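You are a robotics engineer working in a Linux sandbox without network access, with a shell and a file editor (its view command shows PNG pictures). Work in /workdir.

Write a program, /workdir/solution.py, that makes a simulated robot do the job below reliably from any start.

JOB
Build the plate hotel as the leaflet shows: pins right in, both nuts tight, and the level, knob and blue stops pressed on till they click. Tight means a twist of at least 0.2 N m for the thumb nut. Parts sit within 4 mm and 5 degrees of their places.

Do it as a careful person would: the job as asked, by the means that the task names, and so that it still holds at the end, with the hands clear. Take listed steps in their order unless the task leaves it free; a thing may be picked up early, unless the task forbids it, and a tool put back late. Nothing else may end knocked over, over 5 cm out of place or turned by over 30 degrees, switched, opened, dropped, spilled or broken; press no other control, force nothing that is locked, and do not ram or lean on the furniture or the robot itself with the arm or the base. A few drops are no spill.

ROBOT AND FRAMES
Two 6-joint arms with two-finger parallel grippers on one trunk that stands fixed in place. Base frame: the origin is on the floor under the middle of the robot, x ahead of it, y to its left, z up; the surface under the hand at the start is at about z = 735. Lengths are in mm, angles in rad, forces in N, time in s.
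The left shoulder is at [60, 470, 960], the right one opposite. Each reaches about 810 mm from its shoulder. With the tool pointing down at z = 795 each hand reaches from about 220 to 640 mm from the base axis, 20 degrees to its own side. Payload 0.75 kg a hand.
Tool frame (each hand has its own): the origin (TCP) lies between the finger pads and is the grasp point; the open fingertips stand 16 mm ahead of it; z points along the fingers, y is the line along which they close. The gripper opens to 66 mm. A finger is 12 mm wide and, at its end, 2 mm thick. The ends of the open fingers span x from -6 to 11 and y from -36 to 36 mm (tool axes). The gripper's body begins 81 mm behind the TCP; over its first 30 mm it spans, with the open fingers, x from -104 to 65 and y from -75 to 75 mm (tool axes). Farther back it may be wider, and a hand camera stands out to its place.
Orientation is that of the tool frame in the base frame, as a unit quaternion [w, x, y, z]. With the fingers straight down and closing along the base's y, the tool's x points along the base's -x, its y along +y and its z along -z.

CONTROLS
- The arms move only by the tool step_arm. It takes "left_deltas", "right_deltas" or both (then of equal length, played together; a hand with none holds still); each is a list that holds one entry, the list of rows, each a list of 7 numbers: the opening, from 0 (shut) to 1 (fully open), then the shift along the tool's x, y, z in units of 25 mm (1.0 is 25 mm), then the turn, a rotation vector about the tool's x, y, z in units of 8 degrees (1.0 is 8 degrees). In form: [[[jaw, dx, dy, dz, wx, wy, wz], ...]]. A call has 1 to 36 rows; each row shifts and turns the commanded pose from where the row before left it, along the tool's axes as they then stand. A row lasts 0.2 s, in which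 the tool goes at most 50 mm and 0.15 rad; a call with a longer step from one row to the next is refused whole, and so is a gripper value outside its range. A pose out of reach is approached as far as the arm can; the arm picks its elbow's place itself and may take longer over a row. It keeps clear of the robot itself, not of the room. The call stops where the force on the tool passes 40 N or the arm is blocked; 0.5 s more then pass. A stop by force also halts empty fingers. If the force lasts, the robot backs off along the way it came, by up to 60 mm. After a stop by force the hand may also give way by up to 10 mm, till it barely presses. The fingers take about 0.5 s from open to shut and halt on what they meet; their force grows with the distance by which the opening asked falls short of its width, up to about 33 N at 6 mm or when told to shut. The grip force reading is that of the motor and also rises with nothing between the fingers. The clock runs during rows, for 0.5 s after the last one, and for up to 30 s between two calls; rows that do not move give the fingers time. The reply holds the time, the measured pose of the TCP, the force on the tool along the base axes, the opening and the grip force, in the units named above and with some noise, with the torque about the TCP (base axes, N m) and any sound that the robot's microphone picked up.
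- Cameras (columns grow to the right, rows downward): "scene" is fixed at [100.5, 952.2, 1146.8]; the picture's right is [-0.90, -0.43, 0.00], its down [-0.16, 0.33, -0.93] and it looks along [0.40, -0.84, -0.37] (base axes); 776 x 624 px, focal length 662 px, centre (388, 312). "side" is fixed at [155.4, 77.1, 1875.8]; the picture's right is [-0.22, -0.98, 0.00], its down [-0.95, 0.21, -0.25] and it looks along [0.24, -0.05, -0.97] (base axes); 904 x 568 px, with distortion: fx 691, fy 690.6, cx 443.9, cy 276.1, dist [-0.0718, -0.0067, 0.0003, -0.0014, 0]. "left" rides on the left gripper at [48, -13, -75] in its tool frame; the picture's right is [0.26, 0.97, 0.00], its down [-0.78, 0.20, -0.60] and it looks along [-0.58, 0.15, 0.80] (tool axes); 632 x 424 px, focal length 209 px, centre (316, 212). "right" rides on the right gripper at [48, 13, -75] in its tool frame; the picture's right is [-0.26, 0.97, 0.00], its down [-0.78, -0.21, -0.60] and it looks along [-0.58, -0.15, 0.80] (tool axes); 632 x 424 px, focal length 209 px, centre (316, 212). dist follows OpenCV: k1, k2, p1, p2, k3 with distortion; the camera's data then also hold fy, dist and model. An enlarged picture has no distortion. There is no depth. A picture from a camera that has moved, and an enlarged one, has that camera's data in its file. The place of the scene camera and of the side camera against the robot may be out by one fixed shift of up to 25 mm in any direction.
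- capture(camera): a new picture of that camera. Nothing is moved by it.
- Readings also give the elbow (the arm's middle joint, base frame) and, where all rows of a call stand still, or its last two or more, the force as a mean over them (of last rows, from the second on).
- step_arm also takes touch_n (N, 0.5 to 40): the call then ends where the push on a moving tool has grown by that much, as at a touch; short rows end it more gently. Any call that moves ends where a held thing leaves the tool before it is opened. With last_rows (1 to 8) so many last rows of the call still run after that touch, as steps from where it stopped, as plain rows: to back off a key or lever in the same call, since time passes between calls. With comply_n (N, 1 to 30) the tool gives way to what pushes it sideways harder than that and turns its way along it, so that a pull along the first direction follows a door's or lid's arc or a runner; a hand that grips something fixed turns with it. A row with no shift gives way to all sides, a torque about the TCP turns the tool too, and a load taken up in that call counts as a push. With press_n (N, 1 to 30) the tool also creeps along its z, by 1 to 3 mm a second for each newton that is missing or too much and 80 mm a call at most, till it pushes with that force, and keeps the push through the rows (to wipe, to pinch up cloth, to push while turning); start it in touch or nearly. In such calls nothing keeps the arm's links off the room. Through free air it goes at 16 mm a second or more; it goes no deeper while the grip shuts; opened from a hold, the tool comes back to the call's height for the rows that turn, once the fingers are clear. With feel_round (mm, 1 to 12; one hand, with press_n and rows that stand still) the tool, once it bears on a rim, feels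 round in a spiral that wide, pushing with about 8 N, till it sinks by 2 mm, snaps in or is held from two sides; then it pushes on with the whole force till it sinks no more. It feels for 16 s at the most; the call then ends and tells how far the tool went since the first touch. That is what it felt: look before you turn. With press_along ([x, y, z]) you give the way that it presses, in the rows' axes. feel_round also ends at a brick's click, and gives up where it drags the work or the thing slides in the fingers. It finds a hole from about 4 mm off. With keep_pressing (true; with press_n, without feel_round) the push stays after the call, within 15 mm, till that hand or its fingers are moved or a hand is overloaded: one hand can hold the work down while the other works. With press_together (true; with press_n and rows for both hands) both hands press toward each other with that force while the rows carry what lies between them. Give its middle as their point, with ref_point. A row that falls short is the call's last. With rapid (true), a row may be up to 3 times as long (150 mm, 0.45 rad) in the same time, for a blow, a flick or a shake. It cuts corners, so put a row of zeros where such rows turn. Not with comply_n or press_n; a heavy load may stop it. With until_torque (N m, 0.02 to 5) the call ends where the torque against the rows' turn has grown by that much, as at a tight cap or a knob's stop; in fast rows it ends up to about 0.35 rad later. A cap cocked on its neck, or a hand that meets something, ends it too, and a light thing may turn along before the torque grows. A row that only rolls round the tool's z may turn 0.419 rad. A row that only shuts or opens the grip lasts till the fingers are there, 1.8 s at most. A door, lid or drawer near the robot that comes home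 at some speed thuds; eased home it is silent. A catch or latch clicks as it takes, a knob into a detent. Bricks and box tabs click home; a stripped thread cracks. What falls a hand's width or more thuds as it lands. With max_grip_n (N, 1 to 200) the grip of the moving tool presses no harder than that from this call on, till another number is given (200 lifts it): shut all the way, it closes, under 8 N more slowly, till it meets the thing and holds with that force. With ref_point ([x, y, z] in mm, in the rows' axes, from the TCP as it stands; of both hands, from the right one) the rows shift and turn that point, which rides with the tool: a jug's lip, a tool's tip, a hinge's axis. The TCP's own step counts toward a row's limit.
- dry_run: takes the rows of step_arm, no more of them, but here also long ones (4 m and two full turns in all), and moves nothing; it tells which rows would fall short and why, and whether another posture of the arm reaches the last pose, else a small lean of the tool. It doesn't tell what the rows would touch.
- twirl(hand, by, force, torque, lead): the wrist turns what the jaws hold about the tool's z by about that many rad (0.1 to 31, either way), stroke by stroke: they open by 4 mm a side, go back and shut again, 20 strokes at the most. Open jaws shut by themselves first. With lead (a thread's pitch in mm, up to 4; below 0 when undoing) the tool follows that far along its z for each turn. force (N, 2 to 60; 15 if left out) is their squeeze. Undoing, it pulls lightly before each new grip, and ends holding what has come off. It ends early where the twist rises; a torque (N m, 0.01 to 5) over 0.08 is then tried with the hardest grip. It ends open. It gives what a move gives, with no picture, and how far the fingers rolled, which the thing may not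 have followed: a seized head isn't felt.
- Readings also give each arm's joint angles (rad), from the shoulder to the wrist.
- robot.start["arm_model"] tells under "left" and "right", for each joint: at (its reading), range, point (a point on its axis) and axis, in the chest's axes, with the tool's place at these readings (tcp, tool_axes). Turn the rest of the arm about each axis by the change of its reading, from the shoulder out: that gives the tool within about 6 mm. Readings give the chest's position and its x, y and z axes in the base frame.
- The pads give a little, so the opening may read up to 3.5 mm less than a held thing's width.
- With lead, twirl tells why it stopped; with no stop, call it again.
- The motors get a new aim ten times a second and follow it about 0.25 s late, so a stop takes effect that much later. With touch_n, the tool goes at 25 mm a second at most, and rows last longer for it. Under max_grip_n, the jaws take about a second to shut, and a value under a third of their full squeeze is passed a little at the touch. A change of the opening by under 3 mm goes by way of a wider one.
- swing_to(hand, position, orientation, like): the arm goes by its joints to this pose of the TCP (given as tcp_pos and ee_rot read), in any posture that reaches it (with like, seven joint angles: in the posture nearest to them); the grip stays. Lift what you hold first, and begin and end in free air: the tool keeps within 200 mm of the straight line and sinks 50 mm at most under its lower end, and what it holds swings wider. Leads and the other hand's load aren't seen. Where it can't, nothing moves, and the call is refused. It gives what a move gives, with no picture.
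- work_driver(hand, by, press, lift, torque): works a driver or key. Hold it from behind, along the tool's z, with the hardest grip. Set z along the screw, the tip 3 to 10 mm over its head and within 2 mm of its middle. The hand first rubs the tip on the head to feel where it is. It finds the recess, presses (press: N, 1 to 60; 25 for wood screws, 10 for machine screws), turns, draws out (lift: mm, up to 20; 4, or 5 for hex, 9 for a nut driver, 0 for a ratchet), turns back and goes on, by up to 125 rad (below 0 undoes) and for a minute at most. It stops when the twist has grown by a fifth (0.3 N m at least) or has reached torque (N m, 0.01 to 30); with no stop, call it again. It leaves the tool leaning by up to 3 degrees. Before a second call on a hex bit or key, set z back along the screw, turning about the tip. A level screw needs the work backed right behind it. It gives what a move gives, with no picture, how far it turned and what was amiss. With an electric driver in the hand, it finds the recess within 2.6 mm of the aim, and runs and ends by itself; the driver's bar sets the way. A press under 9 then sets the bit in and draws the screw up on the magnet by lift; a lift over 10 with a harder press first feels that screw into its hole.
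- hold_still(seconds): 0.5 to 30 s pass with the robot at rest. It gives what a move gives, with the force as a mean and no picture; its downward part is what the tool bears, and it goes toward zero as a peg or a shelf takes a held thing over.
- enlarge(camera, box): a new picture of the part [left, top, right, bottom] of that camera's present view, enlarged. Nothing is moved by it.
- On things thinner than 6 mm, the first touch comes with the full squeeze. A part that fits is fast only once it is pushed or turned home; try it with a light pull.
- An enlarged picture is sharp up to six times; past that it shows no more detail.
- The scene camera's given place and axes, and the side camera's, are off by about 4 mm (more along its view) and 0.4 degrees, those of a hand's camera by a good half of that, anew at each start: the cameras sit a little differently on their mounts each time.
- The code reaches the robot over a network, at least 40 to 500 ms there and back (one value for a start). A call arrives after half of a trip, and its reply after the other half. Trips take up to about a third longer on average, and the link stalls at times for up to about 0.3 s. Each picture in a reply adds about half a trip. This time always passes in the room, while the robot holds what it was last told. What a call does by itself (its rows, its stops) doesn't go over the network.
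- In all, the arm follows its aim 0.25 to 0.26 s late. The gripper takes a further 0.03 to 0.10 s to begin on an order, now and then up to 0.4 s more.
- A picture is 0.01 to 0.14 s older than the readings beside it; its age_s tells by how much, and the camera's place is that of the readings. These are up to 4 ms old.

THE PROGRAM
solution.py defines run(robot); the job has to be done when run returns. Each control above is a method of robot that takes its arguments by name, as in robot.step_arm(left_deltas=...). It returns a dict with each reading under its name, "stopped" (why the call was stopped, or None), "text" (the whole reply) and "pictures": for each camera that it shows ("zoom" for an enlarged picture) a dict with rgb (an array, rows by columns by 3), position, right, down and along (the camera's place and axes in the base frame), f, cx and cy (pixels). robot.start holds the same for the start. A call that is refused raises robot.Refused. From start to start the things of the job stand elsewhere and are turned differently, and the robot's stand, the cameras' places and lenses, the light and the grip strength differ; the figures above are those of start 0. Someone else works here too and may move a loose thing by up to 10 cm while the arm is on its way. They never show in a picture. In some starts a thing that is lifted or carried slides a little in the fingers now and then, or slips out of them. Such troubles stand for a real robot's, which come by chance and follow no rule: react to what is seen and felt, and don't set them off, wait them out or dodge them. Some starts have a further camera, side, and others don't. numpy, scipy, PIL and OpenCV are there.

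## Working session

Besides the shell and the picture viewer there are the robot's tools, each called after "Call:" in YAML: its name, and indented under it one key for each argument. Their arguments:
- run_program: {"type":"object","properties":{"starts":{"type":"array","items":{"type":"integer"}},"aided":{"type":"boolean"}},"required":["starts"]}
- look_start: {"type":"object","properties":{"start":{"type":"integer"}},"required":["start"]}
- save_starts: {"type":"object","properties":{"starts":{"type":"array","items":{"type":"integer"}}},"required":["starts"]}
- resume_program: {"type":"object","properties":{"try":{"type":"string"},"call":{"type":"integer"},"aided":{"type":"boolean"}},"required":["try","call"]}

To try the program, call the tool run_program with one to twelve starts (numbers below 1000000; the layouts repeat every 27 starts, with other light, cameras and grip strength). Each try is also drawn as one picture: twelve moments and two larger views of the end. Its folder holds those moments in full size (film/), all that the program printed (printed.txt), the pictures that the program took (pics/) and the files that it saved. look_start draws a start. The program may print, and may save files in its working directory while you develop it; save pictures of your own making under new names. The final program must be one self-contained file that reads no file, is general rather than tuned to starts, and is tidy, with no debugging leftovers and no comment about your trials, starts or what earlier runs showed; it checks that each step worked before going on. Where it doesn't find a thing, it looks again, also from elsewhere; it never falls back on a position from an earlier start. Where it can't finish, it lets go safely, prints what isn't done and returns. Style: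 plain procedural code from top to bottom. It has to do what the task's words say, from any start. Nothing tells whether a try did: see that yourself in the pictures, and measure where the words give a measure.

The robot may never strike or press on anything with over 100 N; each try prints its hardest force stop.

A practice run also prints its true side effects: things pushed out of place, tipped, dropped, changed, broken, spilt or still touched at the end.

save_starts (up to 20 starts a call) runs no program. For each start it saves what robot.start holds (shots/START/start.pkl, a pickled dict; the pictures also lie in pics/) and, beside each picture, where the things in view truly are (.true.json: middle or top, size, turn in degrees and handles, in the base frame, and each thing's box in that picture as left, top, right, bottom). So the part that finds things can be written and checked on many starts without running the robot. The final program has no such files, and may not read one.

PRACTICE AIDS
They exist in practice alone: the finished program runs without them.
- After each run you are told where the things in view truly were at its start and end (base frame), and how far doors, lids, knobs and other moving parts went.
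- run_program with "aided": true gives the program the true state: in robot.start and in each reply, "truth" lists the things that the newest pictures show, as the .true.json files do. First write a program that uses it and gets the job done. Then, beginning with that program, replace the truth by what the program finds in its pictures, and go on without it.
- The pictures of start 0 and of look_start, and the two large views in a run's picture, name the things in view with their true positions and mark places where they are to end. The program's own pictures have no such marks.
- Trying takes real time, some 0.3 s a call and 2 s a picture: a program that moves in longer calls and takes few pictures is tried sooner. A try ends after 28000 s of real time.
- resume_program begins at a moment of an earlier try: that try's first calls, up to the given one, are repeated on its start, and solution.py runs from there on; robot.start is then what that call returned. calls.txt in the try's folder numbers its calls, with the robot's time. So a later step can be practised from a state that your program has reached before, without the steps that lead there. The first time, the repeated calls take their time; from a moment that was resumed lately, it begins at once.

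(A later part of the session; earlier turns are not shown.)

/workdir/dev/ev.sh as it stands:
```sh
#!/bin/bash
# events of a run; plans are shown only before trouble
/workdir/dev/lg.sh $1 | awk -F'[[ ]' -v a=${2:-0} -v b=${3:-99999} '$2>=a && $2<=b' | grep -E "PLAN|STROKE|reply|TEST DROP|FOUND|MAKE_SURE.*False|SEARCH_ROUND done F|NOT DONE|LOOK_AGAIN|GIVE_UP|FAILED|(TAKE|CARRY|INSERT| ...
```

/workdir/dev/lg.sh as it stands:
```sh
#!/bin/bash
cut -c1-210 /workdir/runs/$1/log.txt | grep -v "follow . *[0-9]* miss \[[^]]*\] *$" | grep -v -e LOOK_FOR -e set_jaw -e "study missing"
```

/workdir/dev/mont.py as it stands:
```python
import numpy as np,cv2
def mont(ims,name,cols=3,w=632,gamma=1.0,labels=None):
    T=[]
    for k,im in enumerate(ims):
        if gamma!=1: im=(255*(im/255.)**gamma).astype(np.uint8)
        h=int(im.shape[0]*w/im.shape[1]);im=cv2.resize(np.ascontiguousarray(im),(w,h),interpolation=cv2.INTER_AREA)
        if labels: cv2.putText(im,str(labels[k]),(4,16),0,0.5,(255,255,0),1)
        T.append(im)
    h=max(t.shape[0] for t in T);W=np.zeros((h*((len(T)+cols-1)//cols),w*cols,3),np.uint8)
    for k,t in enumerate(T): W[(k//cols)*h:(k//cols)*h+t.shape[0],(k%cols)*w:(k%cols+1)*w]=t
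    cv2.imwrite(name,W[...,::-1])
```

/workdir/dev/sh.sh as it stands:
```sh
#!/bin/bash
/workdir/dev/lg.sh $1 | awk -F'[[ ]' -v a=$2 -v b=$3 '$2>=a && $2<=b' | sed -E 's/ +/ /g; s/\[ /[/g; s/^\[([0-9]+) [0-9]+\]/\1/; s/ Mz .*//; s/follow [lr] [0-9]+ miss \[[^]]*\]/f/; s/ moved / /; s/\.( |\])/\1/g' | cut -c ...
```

Call:
run_program:
  starts: [102,103,104,105,106,107,108,109]

```text
start 102: the program ran to its end; ended at 1911 s after 1007 calls; force stops 0; side effects: none; picture: runs/044_start102/film.png
truly, at the start (base frame, mm): hotel foot middle [405.0, 20.0, 762.0], turned -90.0 degrees; slotted upright middle [435.0, 329.0, 747.0], turned 0.0 degrees; locking pin middle [212.0, 165.0, 743.0], turned -85.0 degrees; plate nest middle [296.0, 266.0, 755.0], turned -96.0 degrees; plate nest middle [301.0, 433.0, 755.0], turned -96.0 degrees; slotted upright middle [446.0, -274.0, 747.0], turned 178.0 degrees; locking pin middle [246.0, -75.0, 743.0], turned -87.0 degrees; plate nest middle [281.0, -223.0, 755.0], turned -84.0 degrees; plate nest middle [306.0, -355.0, 755.0], turned -86.0 degrees; tie bar middle [242.0, 38.0, 746.0], turned 71.0 degrees; target post middle [438.0, -466.0, 764.0], turned -75.0 degrees; camera target middle [590.0, -375.0, 771.0], turned -2.0 degrees; thumb nut middle [563.0, 85.0, 744.0], turned 106.0 degrees; plate stop middle [540.0, 193.0, 744.0], turned -147.0 degrees; plate stop middle [594.0, 280.0, 744.0], turned -81.0 degrees; thumb nut middle [652.0, -118.0, 744.0], turned -145.0 degrees
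truly, at the end (base frame, mm): hotel foot middle [405.0, 20.0, 762.0], turned -90.0 degrees; slotted upright middle [474.0, 80.0, 853.0], turned -90.0 degrees; locking pin middle [465.0, 79.0, 768.0], turned -88.0 degrees; plate nest middle [385.0, 79.0, 886.0], turned -90.0 degrees; plate nest middle [387.0, 79.0, 816.0], turned -90.0 degrees; slotted upright middle [474.0, -40.0, 853.0], turned -90.0 degrees; locking pin middle [465.0, -40.0, 768.0], turned -89.0 degrees; plate nest middle [385.0, -40.0, 886.0], turned -90.0 degrees; plate nest middle [387.0, -40.0, 816.0], turned -90.0 degrees; tie bar middle [476.0, 19.0, 945.0], turned 90.0 degrees; target post middle [345.0, -118.0, 778.0], turned -91.0 degrees; camera target middle [345.0, -118.0, 823.0], turned 89.0 degrees; thumb nut middle [477.0, 80.0, 953.0], turned -123.0 degrees; plate stop middle [312.0, 79.0, 833.0], turned 130.0 degrees; plate stop middle [310.0, 79.0, 903.0], turned -83.0 degrees; thumb nut middle [477.0, -40.0, 953.0], turned -158.0 degrees
calls 1007 t 1911 built 19

start 103: the program ran to its end; ended at 1690 s after 981 calls; force stops 0; side effects: none; picture: runs/044_start103/film.png
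truly, at the start (base frame, mm): hotel foot middle [455.0, -30.0, 762.0], turned -90.0 degrees; slotted upright middle [504.0, 260.0, 747.0], turned 1.0 degrees; locking pin middle [283.0, 110.0, 743.0], turned -97.0 degrees; plate nest middle [330.0, 219.0, 755.0], turned -87.0 degrees; plate nest middle [344.0, 414.0, 755.0], turned -64.0 degrees; slotted upright middle [482.0, -326.0, 747.0], turned 175.0 degrees; locking pin middle [301.0, -133.0, 743.0], turned -88.0 degrees; plate nest middle [327.0, -268.0, 755.0], turned -94.0 degrees; plate nest middle [325.0, -433.0, 755.0], turned -100.0 degrees; tie bar middle [276.0, -22.0, 746.0], turned 66.0 degrees; target post middle [473.0, -543.0, 764.0], turned -98.0 degrees; camera target middle [634.0, -354.0, 771.0], turned -28.0 degrees; thumb nut middle [627.0, 69.0, 744.0], turned 171.0 degrees; plate stop middle [594.0, 214.0, 744.0], turned -152.0 degrees; plate stop middle [621.0, 343.0, 744.0], turned -33.0 degrees; thumb nut middle [576.0, -267.0, 744.0], turned 23.0 degrees
truly, at the end (base frame, mm): hotel foot middle [455.0, -30.0, 762.0], turned -90.0 degrees; slotted upright middle [524.0, 30.0, 853.0], turned -90.0 degrees; locking pin middle [514.0, 29.0, 768.0], turned -89.0 degrees; plate nest middle [435.0, 29.0, 886.0], turned -90.0 degrees; plate nest middle [437.0, 30.0, 816.0], turned -90.0 degrees; slotted upright middle [524.0, -90.0, 853.0], turned -90.0 degrees; locking pin middle [515.0, -90.0, 768.0], turned -90.0 degrees; plate nest middle [437.0, -89.0, 816.0], turned -90.0 degrees; plate nest middle [435.0, -90.0, 886.0], turned -90.0 degrees; tie bar middle [527.0, -31.0, 945.0], turned -89.0 degrees; target post middle [395.0, -168.0, 778.0], turned -90.0 degrees; camera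 target middle [395.0, -168.0, 823.0], turned 89.0 degrees; thumb nut middle [527.0, 30.0, 953.0], turned 135.0 degrees; plate stop middle [360.0, 29.0, 903.0], turned 162.0 degrees; plate stop middle [362.0, 30.0, 833.0], turned -148.0 degrees; thumb nut middle [527.0, -90.0, 953.0], turned 54.0 degrees
calls 981 t 1690 built 19

start 104: the program ran to its end; ended at 2102 s after 1281 calls; force stops 4, the hardest at 40 N; side effects: none; picture: runs/044_start104/film.png
truly, at the start (base frame, mm): hotel foot middle [455.0, -30.0, 762.0], turned -90.0 degrees; slotted upright middle [490.0, 260.0, 747.0], turned 7.0 degrees; locking pin middle [295.0, 109.0, 743.0], turned -95.0 degrees; plate nest middle [313.0, 221.0, 755.0], turned -89.0 degrees; plate nest middle [393.0, 437.0, 755.0], turned 85.0 degrees; slotted upright middle [531.0, -323.0, 747.0], turned 179.0 degrees; locking pin middle [304.0, -164.0, 743.0], turned -74.0 degrees; plate nest middle [342.0, -268.0, 755.0], turned -84.0 degrees; plate nest middle [379.0, -463.0, 755.0], turned 38.0 degrees; tie bar middle [295.0, -46.0, 746.0], turned -71.0 degrees; target post middle [665.0, -456.0, 764.0], turned 25.0 degrees; camera target middle [529.0, -472.0, 771.0], turned 7.0 degrees; thumb nut middle [582.0, 185.0, 744.0], turned -60.0 degrees; plate stop middle [629.0, 219.0, 744.0], turned -150.0 degrees; plate stop middle [560.0, 245.0, 744.0], turned 7.0 degrees; thumb nut middle [659.0, -173.0, 744.0], turned 68.0 degrees
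truly, at the end (base frame, mm): hotel foot middle [414.0, 20.0, 762.0], turned -85.0 degrees; slotted upright middle [477.0, 86.0, 853.0], turned -85.0 degrees; locking pin middle [468.0, 85.0, 768.0], turned -83.0 degrees; plate nest middle [389.0, 79.0, 891.0], turned -85.0 degrees; plate nest middle [390.0, 79.0, 816.0], turned -85.0 degrees; slotted upright middle [489.0, -32.0, 853.0], turned -85.0 degrees; locking pin middle [479.0, -34.0, 768.0], turned -81.0 degrees; plate nest middle [401.0, -41.0, 886.0], turned -85.0 degrees; plate nest middle [402.0, -40.0, 816.0], turned -85.0 degrees; tie bar middle [486.0, 27.0, 945.0], turned -84.0 degrees; target post middle [665.0, -456.0, 764.0], turned 25.0 degrees; camera target middle [529.0, -472.0, 771.0], turned 7.0 degrees; thumb nut middle [480.0, 87.0, 953.0], turned -74.0 degrees; plate stop middle [629.0, 219.0, 744.0], turned -150.0 degrees; plate stop middle [316.0, 71.0, 833.0], turned 48.0 degrees; thumb nut middle [492.0, -32.0, 953.0], turned 28.0 degrees
Not done: upper nests and the steps after it.
calls 1281 t 2102 built 13

start 105: the program ran to its end; ended at 385 s after 265 calls; force stops 0; side effects: none; picture: runs/044_start105/film.png
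truly, at the start (base frame, mm): hotel foot middle [405.0, 20.0, 762.0], turned -90.0 degrees; slotted upright middle [435.0, 329.0, 747.0], turned 0.0 degrees; locking pin middle [324.0, 227.0, 743.0], turned -64.0 degrees; plate nest middle [300.0, 319.0, 755.0], turned -86.0 degrees; plate nest middle [295.0, 496.0, 755.0], turned -18.0 degrees; slotted upright middle [418.0, -299.0, 747.0], turned -180.0 degrees; locking pin middle [223.0, -161.0, 743.0], turned -91.0 degrees; plate nest middle [278.0, -277.0, 755.0], turned 83.0 degrees; plate nest middle [280.0, -471.0, 755.0], turned 22.0 degrees; tie bar middle [228.0, 24.0, 746.0], turned -68.0 degrees; target post middle [477.0, -456.0, 764.0], turned -58.0 degrees; camera target middle [533.0, -357.0, 771.0], turned 34.0 degrees; thumb nut middle [546.0, 215.0, 744.0], turned -85.0 degrees; plate stop middle [542.0, 268.0, 744.0], turned -32.0 degrees; plate stop middle [547.0, 354.0, 744.0], turned 9.0 degrees; thumb nut middle [617.0, -155.0, 744.0], turned -123.0 degrees
truly, at the end (base frame, mm): hotel foot middle [405.0, 20.0, 762.0], turned -90.0 degrees; slotted upright middle [475.0, 80.0, 853.0], turned -90.0 degrees; locking pin middle [324.0, 227.0, 743.0], turned -64.0 degrees; plate nest middle [300.0, 319.0, 755.0], turned -86.0 degrees; plate nest middle [295.0, 496.0, 755.0], turned -18.0 degrees; slotted upright middle [418.0, -299.0, 747.0], turned -180.0 degrees; locking pin middle [223.0, -161.0, 743.0], turned -91.0 degrees; plate nest middle [278.0, -277.0, 755.0], turned 83.0 degrees; plate nest middle [280.0, -471.0, 755.0], turned 22.0 degrees; tie bar middle [228.0, 24.0, 746.0], turned -68.0 degrees; target post middle [477.0, -456.0, 764.0], turned -58.0 degrees; camera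 target middle [533.0, -357.0, 771.0], turned 34.0 degrees; thumb nut middle [546.0, 215.0, 744.0], turned -85.0 degrees; plate stop middle [542.0, 268.0, 744.0], turned -32.0 degrees; plate stop middle [547.0, 354.0, 744.0], turned 9.0 degrees; thumb nut middle [617.0, -155.0, 744.0], turned -123.0 degrees
Not done: uprights and the steps after it.
calls 265 t 385 built 1

start 106: the program ran to its end; ended at 1465 s after 990 calls; force stops 0; side effects: none; picture: runs/044_start106/film.png
truly, at the start (base frame, mm): hotel foot middle [455.0, -30.0, 762.0], turned -90.0 degrees; slotted upright middle [478.0, 299.0, 747.0], turned 6.0 degrees; locking pin middle [297.0, 132.0, 743.0], turned -113.0 degrees; plate nest middle [325.0, 225.0, 755.0], turned -90.0 degrees; plate nest middle [319.0, 346.0, 755.0], turned -82.0 degrees; slotted upright middle [485.0, -339.0, 747.0], turned 180.0 degrees; locking pin middle [276.0, -203.0, 743.0], turned -90.0 degrees; plate nest middle [692.0, -156.0, 755.0], turned 159.0 degrees; plate nest middle [344.0, -418.0, 755.0], turned -90.0 degrees; tie bar middle [260.0, -5.0, 746.0], turned 103.0 degrees; target post middle [403.0, -268.0, 764.0], turned 104.0 degrees; camera target middle [569.0, -469.0, 771.0], turned -5.0 degrees; thumb nut middle [591.0, 172.0, 744.0], turned 129.0 degrees; plate stop middle [638.0, 222.0, 744.0], turned -72.0 degrees; plate stop middle [629.0, 291.0, 744.0], turned -56.0 degrees; thumb nut middle [554.0, -258.0, 744.0], turned 77.0 degrees
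truly, at the end (base frame, mm): hotel foot middle [456.0, -30.0, 762.0], turned -90.0 degrees; slotted upright middle [525.0, 29.0, 853.0], turned -90.0 degrees; locking pin middle [515.0, 30.0, 768.0], turned -90.0 degrees; plate nest middle [437.0, 29.0, 816.0], turned -90.0 degrees; plate nest middle [436.0, 30.0, 886.0], turned -90.0 degrees; slotted upright middle [525.0, -90.0, 853.0], turned -90.0 degrees; locking pin middle [514.0, -89.0, 768.0], turned -92.0 degrees; plate nest middle [436.0, -89.0, 886.0], turned -90.0 degrees; plate nest middle [437.0, -89.0, 816.0], turned -90.0 degrees; tie bar middle [527.0, -30.0, 945.0], turned 90.0 degrees; target post middle [395.0, -168.0, 778.0], turned 90.0 degrees; camera target middle [395.0, -168.0, 823.0], turned 89.0 degrees; thumb nut middle [528.0, 29.0, 953.0], turned 135.0 degrees; plate stop middle [361.0, 30.0, 903.0], turned -101.0 degrees; plate stop middle [362.0, 29.0, 833.0], turned -113.0 degrees; thumb nut middle [527.0, -90.0, 953.0], turned -32.0 degrees
calls 990 t 1465 built 19

start 107: the program ran to its end; ended at 1831 s after 1116 calls; force stops 0; side effects: none; picture: runs/044_start107/film.png
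truly, at the start (base frame, mm): hotel foot middle [405.0, 20.0, 762.0], turned -90.0 degrees; slotted upright middle [432.0, 352.0, 747.0], turned -5.0 degrees; locking pin middle [258.0, 156.0, 743.0], turned -85.0 degrees; plate nest middle [289.0, 268.0, 755.0], turned -94.0 degrees; plate nest middle [296.0, 433.0, 755.0], turned 158.0 degrees; slotted upright middle [443.0, -284.0, 747.0], turned 179.0 degrees; locking pin middle [236.0, -138.0, 743.0], turned -91.0 degrees; plate nest middle [294.0, -223.0, 755.0], turned -89.0 degrees; plate nest middle [314.0, -417.0, 755.0], turned 151.0 degrees; tie bar middle [240.0, 29.0, 746.0], turned -80.0 degrees; target post middle [649.0, -222.0, 764.0], turned -104.0 degrees; camera target middle [519.0, -337.0, 771.0], turned -15.0 degrees; thumb nut middle [545.0, 262.0, 744.0], turned 75.0 degrees; plate stop middle [555.0, 186.0, 744.0], turned -5.0 degrees; plate stop middle [517.0, 322.0, 744.0], turned -92.0 degrees; thumb nut middle [578.0, -96.0, 744.0], turned -138.0 degrees
truly, at the end (base frame, mm): hotel foot middle [405.0, 20.0, 762.0], turned -90.0 degrees; slotted upright middle [474.0, 80.0, 853.0], turned -90.0 degrees; locking pin middle [464.0, 79.0, 768.0], turned -88.0 degrees; plate nest middle [385.0, 79.0, 886.0], turned -90.0 degrees; plate nest middle [387.0, 79.0, 816.0], turned -90.0 degrees; slotted upright middle [474.0, -40.0, 853.0], turned -90.0 degrees; locking pin middle [465.0, -39.0, 768.0], turned -91.0 degrees; plate nest middle [385.0, -40.0, 886.0], turned -90.0 degrees; plate nest middle [387.0, -40.0, 816.0], turned -90.0 degrees; tie bar middle [476.0, 20.0, 945.0], turned 90.0 degrees; target post middle [345.0, -118.0, 778.0], turned 89.0 degrees; camera target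 middle [345.0, -118.0, 823.0], turned 90.0 degrees; thumb nut middle [477.0, 80.0, 953.0], turned -98.0 degrees; plate stop middle [310.0, 79.0, 903.0], turned 84.0 degrees; plate stop middle [312.0, 79.0, 833.0], turned 37.0 degrees; thumb nut middle [477.0, -40.0, 953.0], turned 145.0 degrees
calls 1116 t 1831 built 19

start 108: the program ran to its end; ended at 1780 s after 1196 calls; force stops 0; side effects: none; picture: runs/044_start108/film.png
truly, at the start (base frame, mm): hotel foot middle [496.0, 23.0, 762.0], turned 0.0 degrees; slotted upright middle [485.0, 379.0, 747.0], turned 0.0 degrees; locking pin middle [395.0, 165.0, 743.0], turned -81.0 degrees; plate nest middle [350.0, 304.0, 755.0], turned 75.0 degrees; plate nest middle [342.0, 467.0, 755.0], turned -63.0 degrees; slotted upright middle [487.0, -219.0, 747.0], turned -177.0 degrees; locking pin middle [255.0, -59.0, 743.0], turned -90.0 degrees; plate nest middle [319.0, -156.0, 755.0], turned -83.0 degrees; plate nest middle [365.0, -389.0, 755.0], turned -15.0 degrees; tie bar middle [266.0, 68.0, 746.0], turned -113.0 degrees; target post middle [609.0, -380.0, 764.0], turned -157.0 degrees; camera target middle [675.0, -259.0, 771.0], turned -3.0 degrees; thumb nut middle [627.0, 176.0, 744.0], turned 24.0 degrees; plate stop middle [621.0, 338.0, 744.0], turned -179.0 degrees; plate stop middle [645.0, 428.0, 744.0], turned -71.0 degrees; thumb nut middle [588.0, -141.0, 744.0], turned 70.0 degrees
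truly, at the end (base frame, mm): hotel foot middle [445.0, -30.0, 762.0], turned -90.0 degrees; slotted upright middle [514.0, 30.0, 853.0], turned -90.0 degrees; locking pin middle [504.0, 30.0, 768.0], turned -92.0 degrees; plate nest middle [427.0, 31.0, 816.0], turned -90.0 degrees; plate nest middle [425.0, 30.0, 886.0], turned -90.0 degrees; slotted upright middle [513.0, -90.0, 853.0], turned -90.0 degrees; locking pin middle [503.0, -90.0, 768.0], turned -89.0 degrees; plate nest middle [424.0, -90.0, 886.0], turned -90.0 degrees; plate nest middle [426.0, -89.0, 816.0], turned -90.0 degrees; tie bar middle [516.0, -31.0, 945.0], turned 90.0 degrees; target post middle [384.0, -167.0, 778.0], turned -90.0 degrees; camera target middle [384.0, -166.0, 823.0], turned 90.0 degrees; thumb nut middle [517.0, 30.0, 953.0], turned -33.0 degrees; plate stop middle [352.0, 31.0, 833.0], turned 2.0 degrees; plate stop middle [350.0, 31.0, 903.0], turned -66.0 degrees; thumb nut middle [516.0, -90.0, 953.0], turned 71.0 degrees
calls 1196 t 1780 built 19

start 109: the program ran to its end; ended at 1108 s after 621 calls; force stops 0; side effects: none; picture: runs/044_start109/film.png
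truly, at the start (base frame, mm): hotel foot middle [405.0, 20.0, 762.0], turned -90.0 degrees; slotted upright middle [442.0, 319.0, 747.0], turned -5.0 degrees; locking pin middle [226.0, 148.0, 743.0], turned -106.0 degrees; plate nest middle [287.0, 248.0, 755.0], turned -90.0 degrees; plate nest middle [313.0, 506.0, 755.0], turned 3.0 degrees; slotted upright middle [449.0, -278.0, 747.0], turned -179.0 degrees; locking pin middle [229.0, -118.0, 743.0], turned -76.0 degrees; plate nest middle [280.0, -272.0, 755.0], turned -75.0 degrees; plate nest middle [313.0, -473.0, 755.0], turned 134.0 degrees; tie bar middle [202.0, 11.0, 746.0], turned -83.0 degrees; target post middle [581.0, 73.0, 764.0], turned 78.0 degrees; camera target middle [590.0, -393.0, 771.0], turned 13.0 degrees; thumb nut middle [584.0, 134.0, 744.0], turned 9.0 degrees; plate stop middle [586.0, 336.0, 744.0], turned -46.0 degrees; plate stop middle [505.0, 379.0, 744.0], turned -52.0 degrees; thumb nut middle [572.0, -139.0, 744.0], turned 177.0 degrees
truly, at the end (base frame, mm): hotel foot middle [407.0, 19.0, 762.0], turned -89.0 degrees; slotted upright middle [476.0, 80.0, 853.0], turned -89.0 degrees; locking pin middle [465.0, 80.0, 768.0], turned -91.0 degrees; plate nest middle [287.0, 248.0, 755.0], turned -90.0 degrees; plate nest middle [313.0, 506.0, 755.0], turned 3.0 degrees; slotted upright middle [478.0, -40.0, 853.0], turned -89.0 degrees; locking pin middle [466.0, -41.0, 768.0], turned -88.0 degrees; plate nest middle [280.0, -272.0, 755.0], turned -75.0 degrees; plate nest middle [313.0, -473.0, 755.0], turned 134.0 degrees; tie bar middle [481.0, 20.0, 945.0], turned -89.0 degrees; target post middle [534.0, -218.0, 764.0], turned -76.0 degrees; camera target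 middle [590.0, -393.0, 771.0], turned 13.0 degrees; thumb nut middle [481.0, 80.0, 953.0], turned 10.0 degrees; plate stop middle [586.0, 336.0, 744.0], turned -46.0 degrees; plate stop middle [505.0, 379.0, 744.0], turned -52.0 degrees; thumb nut middle [825.0, -4.0, 744.0], turned 85.0 degrees
Not done: thumb nuts and the steps after it.
calls 621 t 1108 built 7
```

```bash
cd /workdir; for s in 105 109; do echo == $s; bash dev/ev.sh 044_start$s | cut -c1-200; done
```

```text
== 105
76 PLAN upright@[412 -298] right -> [477 -41 749] t 0.5
     87 FOUND upright [405 -295 747] up [0 -0 1] yaw 179
     87 LOOK_AGAIN None
     87 TAKE False
  ok 87:upri
119 PLAN upright@[405 -295] right -> [477 -41 749] t 1.8
     131 FOUND upright [403 -297 747] up [0 -0 1] yaw 179
     131 LOOK_AGAIN None
     131 TAKE False
131 PLAN upright@[403 -297] right -> [476 -41 749] t 2.8
     139 FOUND upright [413 -305 747] up [0 -0 1] yaw 177
     139 LOOK_AGAIN None
     139 TAKE False
139 PLAN upright@[413 -305] right -> [476 -42 749] t 3.2
     150 FOUND upright [404 -296 747] up [0 -0 1] yaw 179
     150 LOOK_AGAIN None
     150 TAKE False
150 PLAN upright@[404 -296] right -> [414 -509 742] t 0.8
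     161 FOUND upright [407 -296 747] up [-0 -0 1] yaw 179
     161 LOOK_AGAIN None
     161 TAKE False
161 PLAN upright@[407 -296] right -> [476 -42 749] t 4.0
     169 FOUND upright [412 -306 747] up [0 -0 1] yaw 178
     169 LOOK_AGAIN None
     169 TAKE False
169 PLAN upright@[412 -306] right -> [475 -43 749] t 3.4
     180 FOUND upright [402 -299 747] up [0 -0 1] yaw 179
     180 LOOK_AGAIN None
     180 TAKE False
180 PLAN upright@[402 -299] right -> [378 -457 742] t 1.4
     192 FOUND upright [411 -296 747] up [-0 0 1] yaw 180
     192 LOOK_AGAIN None
     192 TAKE False
192 PLAN upright@[411 -296] right -> [402 -408 742] t 0.7
     198 LOOK_AGAIN None
     198 TAKE False
198 PLAN upright@[413 -299] right -> [524 -306 742] t 0.5
     209 FOUND upright [407 -298 747] up [0 -0 1] yaw 180
     209 LOOK_AGAIN None
     209 TAKE False
209 PLAN upright@[407 -298] right -> [415 -351 742] t 1.2
     220 FOUND upright [407 -298 747] up [0 -0 1] yaw 180
     220 LOOK_AGAIN None
     220 TAKE False
220 PLAN upright@[407 -298] right -> [429 -414 742] t 2.1
     231 FOUND upright [406 -299 747] up [-0 -0 1] yaw 180
     231 LOOK_AGAIN None
     231 TAKE False
231 PLAN upright@[406 -299] right -> [436 -175 742] t 2.1
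     242 FOUND upright [405 -297 747] up [0 -0 1] yaw 179
     242 LOOK_AGAIN None
     242 TAKE False
242 PLAN upright@[405 -297] right -> [555 -236 742] t 2.3
     253 FOUND upright [406 -299 747] up [-0 -0 1] yaw 180
     253 LOOK_AGAIN None
     253 TAKE False
253 PLAN upright@[406 -299] right -> [370 -442 742] t 2.3
     264 FOUND upright [411 -297 747] up [-0 -0 1] yaw 180
     264 LOOK_AGAIN None
     264 TAKE False
     265 CHECKPOINT 265 end
  ok
== 109
  ok 44:ASID 68:ASID 92:upri 124:upri 158:pin@ 182:pin@ 215:pin@ 238:pin@ 269:bar@ 291:bar@ 323:nut@ 354:left 440:nut@
482 STROKE right 20 37.5
     491 reply ['heard: thud']
     495 glide FAILED
     495 glide FAILED
     495 glide FAILED
     495 glide FAILED
495 STROKE right 19 29.999999999999993
     506 glide FAILED
     506 glide FAILED
     506 glide FAILED
     506 glide FAILED
506 STROKE right 19 29.999999999999993
     515 glide FAILED
  ok 516:righ 527:righ
537 STROKE right 19 29.999999999999993
     548 glide FAILED
     548 glide FAILED
     548 glide FAILED
     548 glide FAILED
  ok 548:righ 558:righ 568:righ 579:righ 590:righ
602 STROKE right 19 29.999999999999993
     605 glide FAILED
     607 glide FAILED
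     610 glide FAILED
     610 glide FAILED
     610 glide FAILED
     610 glide FAILED
610 STROKE right 19 37.5
     621 CHECKPOINT 621 end
  ok
```

```bash
cd /workdir; for s in 104; do echo == $s; bash dev/ev.sh 044_start$s | cut -c1-200; done
```

```text
== 104
  ok 32:upri 66:upri 97:pin@ 116:pin@ 149:pin@ 172:pin@ 205:bar@ 234:nut@ 264:righ 354:nut@ 387:left 510:knob 572:nest 602:nest 645:stop 675:stop
706 PLAN nest@[310 217] left -> [431 24 869] t 1.3
     757 glide FAILED
     759 glide FAILED
     759 glide FAILED
     763 glide FAILED
     765 glide FAILED
     765 glide FAILED
     765 glide FAILED
     765 glide FAILED
     765 glide FAILED
     765 glide FAILED
     769 glide FAILED
     771 glide FAILED
     771 glide FAILED
     771 glide FAILED
     771 glide FAILED
     771 glide FAILED
     771 glide FAILED
     775 glide FAILED
     777 glide FAILED
     777 glide FAILED
     777 glide FAILED
     777 glide FAILED
     777 glide FAILED
     777 glide FAILED
     785 PUSH_HOME False
     785 glide FAILED
     797 PUSH_HOME False
     797 glide FAILED
     798 INSERT False
     799 reply ['stopped in row 3 (left hand): the force on the tool passed its limit at 40 N (the readings']
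     799 travel FAILED
     800 reply ['stopped in row 3 (left hand): the force on the tool passed its limit at 40 N (the readings']
     800 travel FAILED
     801 reply ['stopped in row 4 (left hand): the force on the tool passed its limit at 40 N (the readings']
     801 travel FAILED
     801 CARRY False
     802 reply ['stopped in row 4 (left hand): the force on the tool passed its limit at 40 N (the readings']
     802 travel FAILED
     803 reply ['stopped in row 9 (left hand): the arm was blocked']
     803 travel FAILED
     803 CARRY False
     814 SEARCH_ROUND done False
     814 GIVE_UP None
     827 FOUND nest [395 -46 815] up [-0 0 1] yaw -85
     830 MAKE_SURE nest False
     859 FOUND nest [405 -45 816] up [0 -0 1] yaw 94
     862 MAKE_SURE nest False
     891 FOUND nest [396 -47 815] up [0 0.1 1 ] yaw -85
     894 MAKE_SURE nest False
919 PLAN nest@[333 -273] right -> [430 -95 869] t 1.7
     946 GIVE_UP None
     963 FOUND foot [408 14 762] up [-0 0 1] yaw -85
     963 LOOK_AGAIN None
1154 PLAN nest@[440 -389] right -> [395 -46 868] t 0.8
     1281 CHECKPOINT 1281 end
  ok
```

```bash
cd /workdir; bash dev/sh.sh 044_start105 76 87 | cut -c1-220; ls runs/044_start105/dumps | head -30 | tr '\n' ' '; cat dev/dm.py
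```

```text
76 SURVEY None
76 PLAN upright@[412 -298] right -> [477 -41 749] | pick lean 23 az 90 cam low c 0.2+0.0 | put lean 68 az -0 cam top c 0.1+0.0 | total 0.5 0
79 see upright False [-0 0 -0] 0.0 n 360 0.13/53/14 0.16/77/19 0.31/189/18
82 see upright False [-0 0 -0] 0.0 n 398 0.69/264/66 0.74/268/36 0.71/261/31
87 FOUND upright [405 -295 747] up [0 -0 1] yaw 179
87 LOOK_AGAIN None
87 GRASP False
87 TAKE False
87 PLAN upright@[433 329] left -> [477 79 749] | pick lean 23 az -90 cam low c 0.2+1.1 | put lean 68 az -0 cam top c 0.2+0.0 | total 1.7 0.1
import sys,glob,cv2,pickle
sys.path.insert(0,'/workdir/dev')
from mont import mont
ims=[];lab=[]
for n in sys.argv[2:]:
    n,_,k=n.partition(':')
    d=pickle.load(open(glob.glob(f'/workdir/runs/{sys.argv[1]}/dumps/{int(n):04d}_*.pkl')[0],'rb'))
    for i,p in enumerate(d['pictures']):
        if k=='' or int(k)==i: ims.append(cv2.imdecode(p[0],1));lab.append(f'{n}:{i}')
mont(ims,'/workdir/v/a.png',cols=3 if len(ims)>4 else 2,w=500 if len(ims)>4 else 632,gamma=0.8,labels=lab)ls: cannot access 'runs/044_start105/dumps': No such file or directory
```

```bash
cd /workdir; ls runs/044_start105/ | tr '\n' ' '; ls runs/044_start105/pics | sed -n '60,100p' | tr '\n' ' '; bash dev/sh.sh 044_start105 0 76 | cut -c1-200 | head -70; cat dev/harness.py
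```

```text
calls.txt ck_119.pkl ck_131.pkl ck_139.pkl ck_150.pkl ck_161.pkl ck_169.pkl ck_180.pkl ck_192.pkl ck_198.pkl ck_209.pkl ck_220.pkl ck_231.pkl ck_242.pkl ck_253.pkl ck_265.pkl ck_76.pkl ck_87.pkl film film.png log.txt moves.pkl pics printed.txt solution.py 053_zoom.png 056_zoom.json 056_zoom.png 057_zoom.json 057_zoom.png 060_zoom.json 060_zoom.png 061_zoom.json 061_zoom.png 063_zoom.json 063_zoom.png 064_zoom.json 064_zoom.png 068_zoom.json 068_zoom.png 069_zoom.json 069_zoom.png 072_zoom.json 072_zoom.png 073_zoom.json 073_zoom.png 075_zoom.json 075_zoom.png 076_zoom.json 076_zoom.png 079_zoom.json 079_zoom.png 080_zoom.json 080_zoom.png 082_zoom.json 082_zoom.png 083_zoom.json 083_zoom.png 086_zoom.json 086_zoom.png 087_zoom.json 087_zoom.png 091_zoom.json 091_zoom.png 092_zoom.json 092_zoom.png 76 SURVEY None
76 PLAN upright@[412 -298] right -> [477 -41 749] | pick lean 23 az 90 cam low c 0.2+0.0 | put lean 68 az -0 cam top c 0.1+0.0 | total 0.5 0
# ================= development harness
import pickle as _pk, time as _time, os as _os, re as _re, sys as _sys
np.set_printoptions(precision=2,suppress=True,linewidth=250)
class _Bot:
    def __init__(s,r,n=0): s.r=r;s.n=n;s.start=r.start;s.Refused=r.Refused;s.t=0;s.last=None
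    def __getattr__(s,k):
        f=getattr(s.r,k)
        def g(**kw):
            if k=='step_arm': _maybe_drop(kw)
            o=f(**kw);s.truth=o.get('truth') or vars(s).get('truth');s.n+=1;s.t=o.get('clock',s.t)
            if k not in('capture','enlarge'):
                s.last=o
                extra=[l for l in o['text'].split('\n') if l.strip() and not _re.match(r'(clock|left_|right_|chest|stops so far|(left|right) joints allow)',l)]
                if o.get('stopped') or extra: LOG('   reply',[e.replace('; the commanded pose is now the measured one','')[:90] for e in extra] or o.get('stopped'))
            return o
        return g
_drop={};_rs=np.random.RandomState(int(_time.time()*1e3)%2**31)
def _maybe_drop(kw):
    """Opens the fingers for a moment at a random row of a carry, to practise what follows a drop."""
    fr=_sys._getframe(2);names=[]
    while fr: names.append(fr.f_code.co_name);fr=fr.f_back
    if not _drop.get('armed') or not ('carry' in names or ('take' in names and 'grasp' not in names and _rs.rand()<0.12)): return
    for arm in room.arms:
        rows=kw.get(arm.name+'_deltas',[[]])[0]
        if len(rows)>4 and load_of(arm):
            k=_rs.randint(2,len(rows)-1) if 'carry' in names else len(rows)-2
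            for r in rows[k:k+2]: r[0]=min(1,(arm.width+7)/OPEN)
            del rows[k+3:]
            rows+=[[0.,0,0,0,0,0,0]]*min(3,36-len(rows));_drop.clear();_drop['done']=arm;LOG('TEST DROP',load_of(arm)[0].kind,'row',k,'in',[n for n in names if n in('carry','take')])
_tr0=take_reply
def take_reply(reply):
    if _drop.pop('done',None): reply['stopped']='test drop'
    return _tr0(reply)
def SHOT(tag,arm,pictures,**more):
    import copy
    shapes=[(t,t.shape) for t in room.things+room.missing]
    for t,_ in shapes: t.shape='T' if t.shape is TARGET_IN_HOLDER else None
    _os.makedirs('dumps',exist_ok=True)
    _pk.dump(dict(room={k:v for k,v in vars(room).items() if k!='robot'},arm=arm.name,truth=vars(room.robot).get('truth'),pictures=[(cv2.imencode('.png',p.rgb)[1],p.f,p.centre) for p in pictures],**more),open(f'dumps/{room.robot.n:04d}_{tag}.pkl','wb'))
    for t,s in shapes: t.shape=s
_logf=None;_depth=[0];_ims=[]
def LOG(*a):
    global _logf
    if _logf is None: _logf=open('log.txt','a')
    print(f'[{room.robot.n} {room.robot.t:.0f}]',' '*_depth[0],*a,file=_logf,flush=True)
def CK(tag=''):
    d={k:v for k,v in vars(room).items() if k!='robot'}
    _pk.dump(d,open(f'ck_{room.robot.n}.pkl','wb'));LOG('CHECKPOINT',room.robot.n,tag)
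def _wrap(name,pre=None,post=None):
    f=globals().get(name)
    if f is None: return
    def g(*a,**k):
        c=pre(*a,**k) if pre else None
        _depth[0]+=1
        try: r=f(*a,**k)
        finally: _depth[0]-=1
        if post: post(r,c,*a,**k)
        return r
    globals()[name]=g
def _draw(arm,p,things):
    im=(255*(p.rgb/255.)**0.75).astype(np.uint8).copy();c=place(arm.camera)
    for t in things:
        T=inv(c)@place(t);S=edges_in_view([p],[(t.shape,np.eye(4))],T,blockers_for(arm,t,c),7)
        if len(S):
            w=edge_equations([p],S,T,1)[2]
            for u,ww in zip(project(p,apply(T,S[:,:3])),w): cv2.circle(im,(int(u[0]*8),int(u[1]*8)),7,(0,255,0) if ww>0.4 else (255,0,0),-1,cv2.LINE_AA,3)
    return im
_seen={}
def _post_fu(r,c,arm,pictures,thing,*a,**k):
    Z=inv(c)@relative(thing,arm.camera)[0];m=middle_of(thing.shape)
    f=_lastfits[-3:]
    LOG('see',thing.kind,r,'moved',(place(thing)[:3,:3]@(apply(Z,m)-m)).round(1),round(np.degrees(norm(turn_vector(Z))),1),'n',f[0].count,' '.join(f'{x.match:.2f}/{x.score:.0f}/{x.surprise:.0f}' for x in f));_lastfits.clear()
    n=room.robot.n
    if _seen.get('n')!=n: _seen.update(n=n,things=[])
    _seen['things'].append(thing)
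    if thing.kind in DUMP:
        _os.makedirs('obs',exist_ok=True);p=pictures[-1]
        _pk.dump((cv2.imencode('.png',p.rgb)[1],p.f,p.centre,relative(thing,arm.camera)[0],[(next((k for k in KINDS if KINDS[k].shape is s),-1 if s is FINGERS[-1] else 1 if s is FINGERS[1] else None),T,m) for s,T,m in blockers_for(arm,thing,place(arm.camera))],r),open(f'obs/{thing.kind}_{n:04d}.pkl','wb'))
    if OVERLAYS:
        _os.makedirs('ov',exist_ok=True)
        cv2.imwrite(f'ov/{n:04d}.jpg',np.hstack([_draw(arm,p,_seen['things']) for p in pictures])[...,::-1],[1,88])
_lastfits=[]
def _showplan(plan):
    f=lambda o:f"lean {np.degrees(lean_of(o.poses[0])):.0f} az {np.degrees(np.arctan2(o.poses[0][1,2],o.poses[0][0,2])):.0f} cam {'low' if o.poses[0][2,0]<0 else 'top'} c {o.cost:.1f}+{o.total-o.cost:.1f}"
    return f"{plan.part.kind}@{centre_of(plan.part)[:2].round()} {plan.arm.name} -> {seat_pose(plan.seat)[:3,3].round()} | pick {f(plan.pick)} | put {f(plan.put)} | total {plan.total:.1f}"
_cur={}
def _off():
    p=_cur.get('plan')
    return (f'off {offset_of(p).round(1)} rot {np.degrees(turn_vector(inv(seat_pose(p.seat)@p.put.symmetry)@place(p.part)@p.pick.symmetry)).round(1)} w {p.arm.width:.1f} F {np.array(room.robot.last[p.arm.name+"_force"]).round()} Mz {room.robot.last[p.arm.name+"_moment"][2]}' if p and p.part.parent is p.arm.tool and norm(offset_of(p))<100 else '')
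def _post_follow(r,c,arm,path):
    a,b=true_pose(arm,path[-1]),place(arm.tool)
    LOG('follow',arm.name[0],'' if r else 'STOPPED',len(path),'miss',(b[:3,3]-a[:3,3]).round(1),_off())
    _pk.dump((arm.name,c,path,arm.q,arm.strain,room.robot.last[arm.name+'_force'],room.robot.last[arm.name+'_moment'],room.robot.t,[t.kind for t in load_of(arm)]),open('moves.pkl','ab'))
def instrument():
    _wrap('fit_thing',None,lambda r,c,*a,**k:_lastfits.append(r))
    _wrap('follow_up',lambda arm,p,t,*a,**k:relative(t,arm.camera)[0],_post_fu)
    _wrap('plan_next',lambda *a:(CK(a[0][0].kind),_time.process_time())[1],lambda r,c,*a:(LOG('PLAN',r and _showplan(r),f'{_time.process_time()-c:.1f}s'),_cur.update(plan=r)))
    _wrap('move_part',lambda p:(p.seat.parent is None and 'put_aside' in [_sys._getframe(k).f_code.co_name for k in(2,3)] and (CK('aside'),LOG('PLAN ASIDE',_showplan(p))),_cur.update(plan=p)))
    _wrap('haul',lambda f,h:(CK('haul'),LOG('HAUL from',place(f)[:2,3].round(),np.degrees(yaw_of(place(f))).round(),[(x.point[:2].round(),len(x.path)-2,np.degrees(lean_of(x.grip)).round()) for x in h])),lambda r,c,f,h:LOG('HAULED to',place(f)[:2,3].round(),np.degrees(yaw_of(place(f))).round()))
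    _wrap('play',None,lambda r,c,m,**k:len(m)>1 and LOG('play',r,[(np.array(room.robot.last[a.name+'_force']).round(),(place(a.tool)[:3,3]-true_pose(a,a.goal)[:3,3]).round(),a.width) for a,_ in m]))
    _wrap('plan_stroke',lambda n:CK('screw'),lambda r,c,n:LOG('STROKE',r.arm.name,len(r.turns),np.degrees(lean_of(r.grip))))
    _wrap('press_in_again',lambda p:(CK('again'),_cur.update(plan=getattr(p,'plan',None))))
    _wrap('follow',lambda arm,p:(arm.q,arm.aim-arm.q),_post_follow)
    for n in ('bear_on','shove','press','relax','set_jaw'): _wrap(n,None,lambda r,c,arm,*a,n=n,**k:_sys._getframe(2).f_code.co_name in('follow','relax') or LOG(n,r,f'w {arm.width:.1f}',_off()))
    for n in ('take','grasp','carry','insert','push_home','look_for','look_again','survey','screw_down','height_of_nut','give_up','press_in_again','is_done','release'): _wrap(n,None,lambda r,c,*a,n=n,**k:LOG(n.upper(),r))
    for n in ('travel','glide'): _wrap(n,None,lambda r,c,*a,n=n,**k:r or LOG(n,'FAILED'))
    _wrap('make_sure',None,lambda r,c,arm,t:t.fallen and LOG('MAKE_SURE',t.kind,r))
    _wrap('search_round',lambda arm,t,p:LOG('SEARCH_ROUND',t.kind,np.round(p)),lambda r,c,arm,t,p:LOG('SEARCH_ROUND done',t in room.things))
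    _wrap('find_in_view',lambda arm,p,t,near=WHOLE_TABLE:t.fallen and SHOT('find_'+t.kind,arm,p,near=near),
          lambda r,c,arm,p,t,*a:(t.fallen or (r and a and a[0]!=WHOLE_TABLE)) and LOG('FOUND' if r else 'not found',t.kind,*([centre_of(t).round(),'up',(place(t)@inv(KINDS[t.kind].rest))[2,:3].round(1),'yaw',round(np.degrees(yaw_of(place(t))))] if r else [])))
    _wrap('study',None,lambda r,c,*a:LOG('study missing',[t.kind for t in room.missing]))
_s0=steps;UPTO=99
def steps():
    for k,s in enumerate(_s0()):
        if k>=UPTO: return
        yield s
_run0=run
def run(robot):
    import traceback
    instrument();bot=_Bot(robot)
    try:
        if RESUME:
            vars(room).update(_pk.load(open(RESUME,'rb')));bot.n=int(_re.findall(r'ck_(\d+)',RESUME)[0]);room.robot=bot
            for a in room.arms:
                if not hasattr(a,'goal'):
                    sg,bd=sag_and_band(a.q);a.strain=np.clip((a.lead-np.array([0, -15.5, -7, 0, 0, 0]) / 1e3)/a.band,-1,1);a.goal=a.q;a.aim=a.q+sg+bd*a.strain
            for t in room.things+room.missing:
                t.shape=TARGET_IN_HOLDER if t.kind=='target' and len(t.shape.corners)>1 else KINDS[t.kind].shape
            q0=[a.q for a in room.arms];take_reply(robot.start)
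            for a,q in zip(room.arms,q0):
                if np.abs(a.q-q).max()>0.012: LOG('RESUME DIFFERS',a.name,a.q-q);stand_easy(a)
            EXPERIMENT()
        else:
            room.robot=bot;_run0(bot)
    except SystemExit: pass
    except Exception: print(traceback.format_exc()[-900:])
    CK('end');print('calls',bot.n,'t',round(bot.t),'built',sum(t.built for t in room.things))
EXPERIMENT=lambda:build()
DUMP=();RESUME=None;OVERLAYS=True
```

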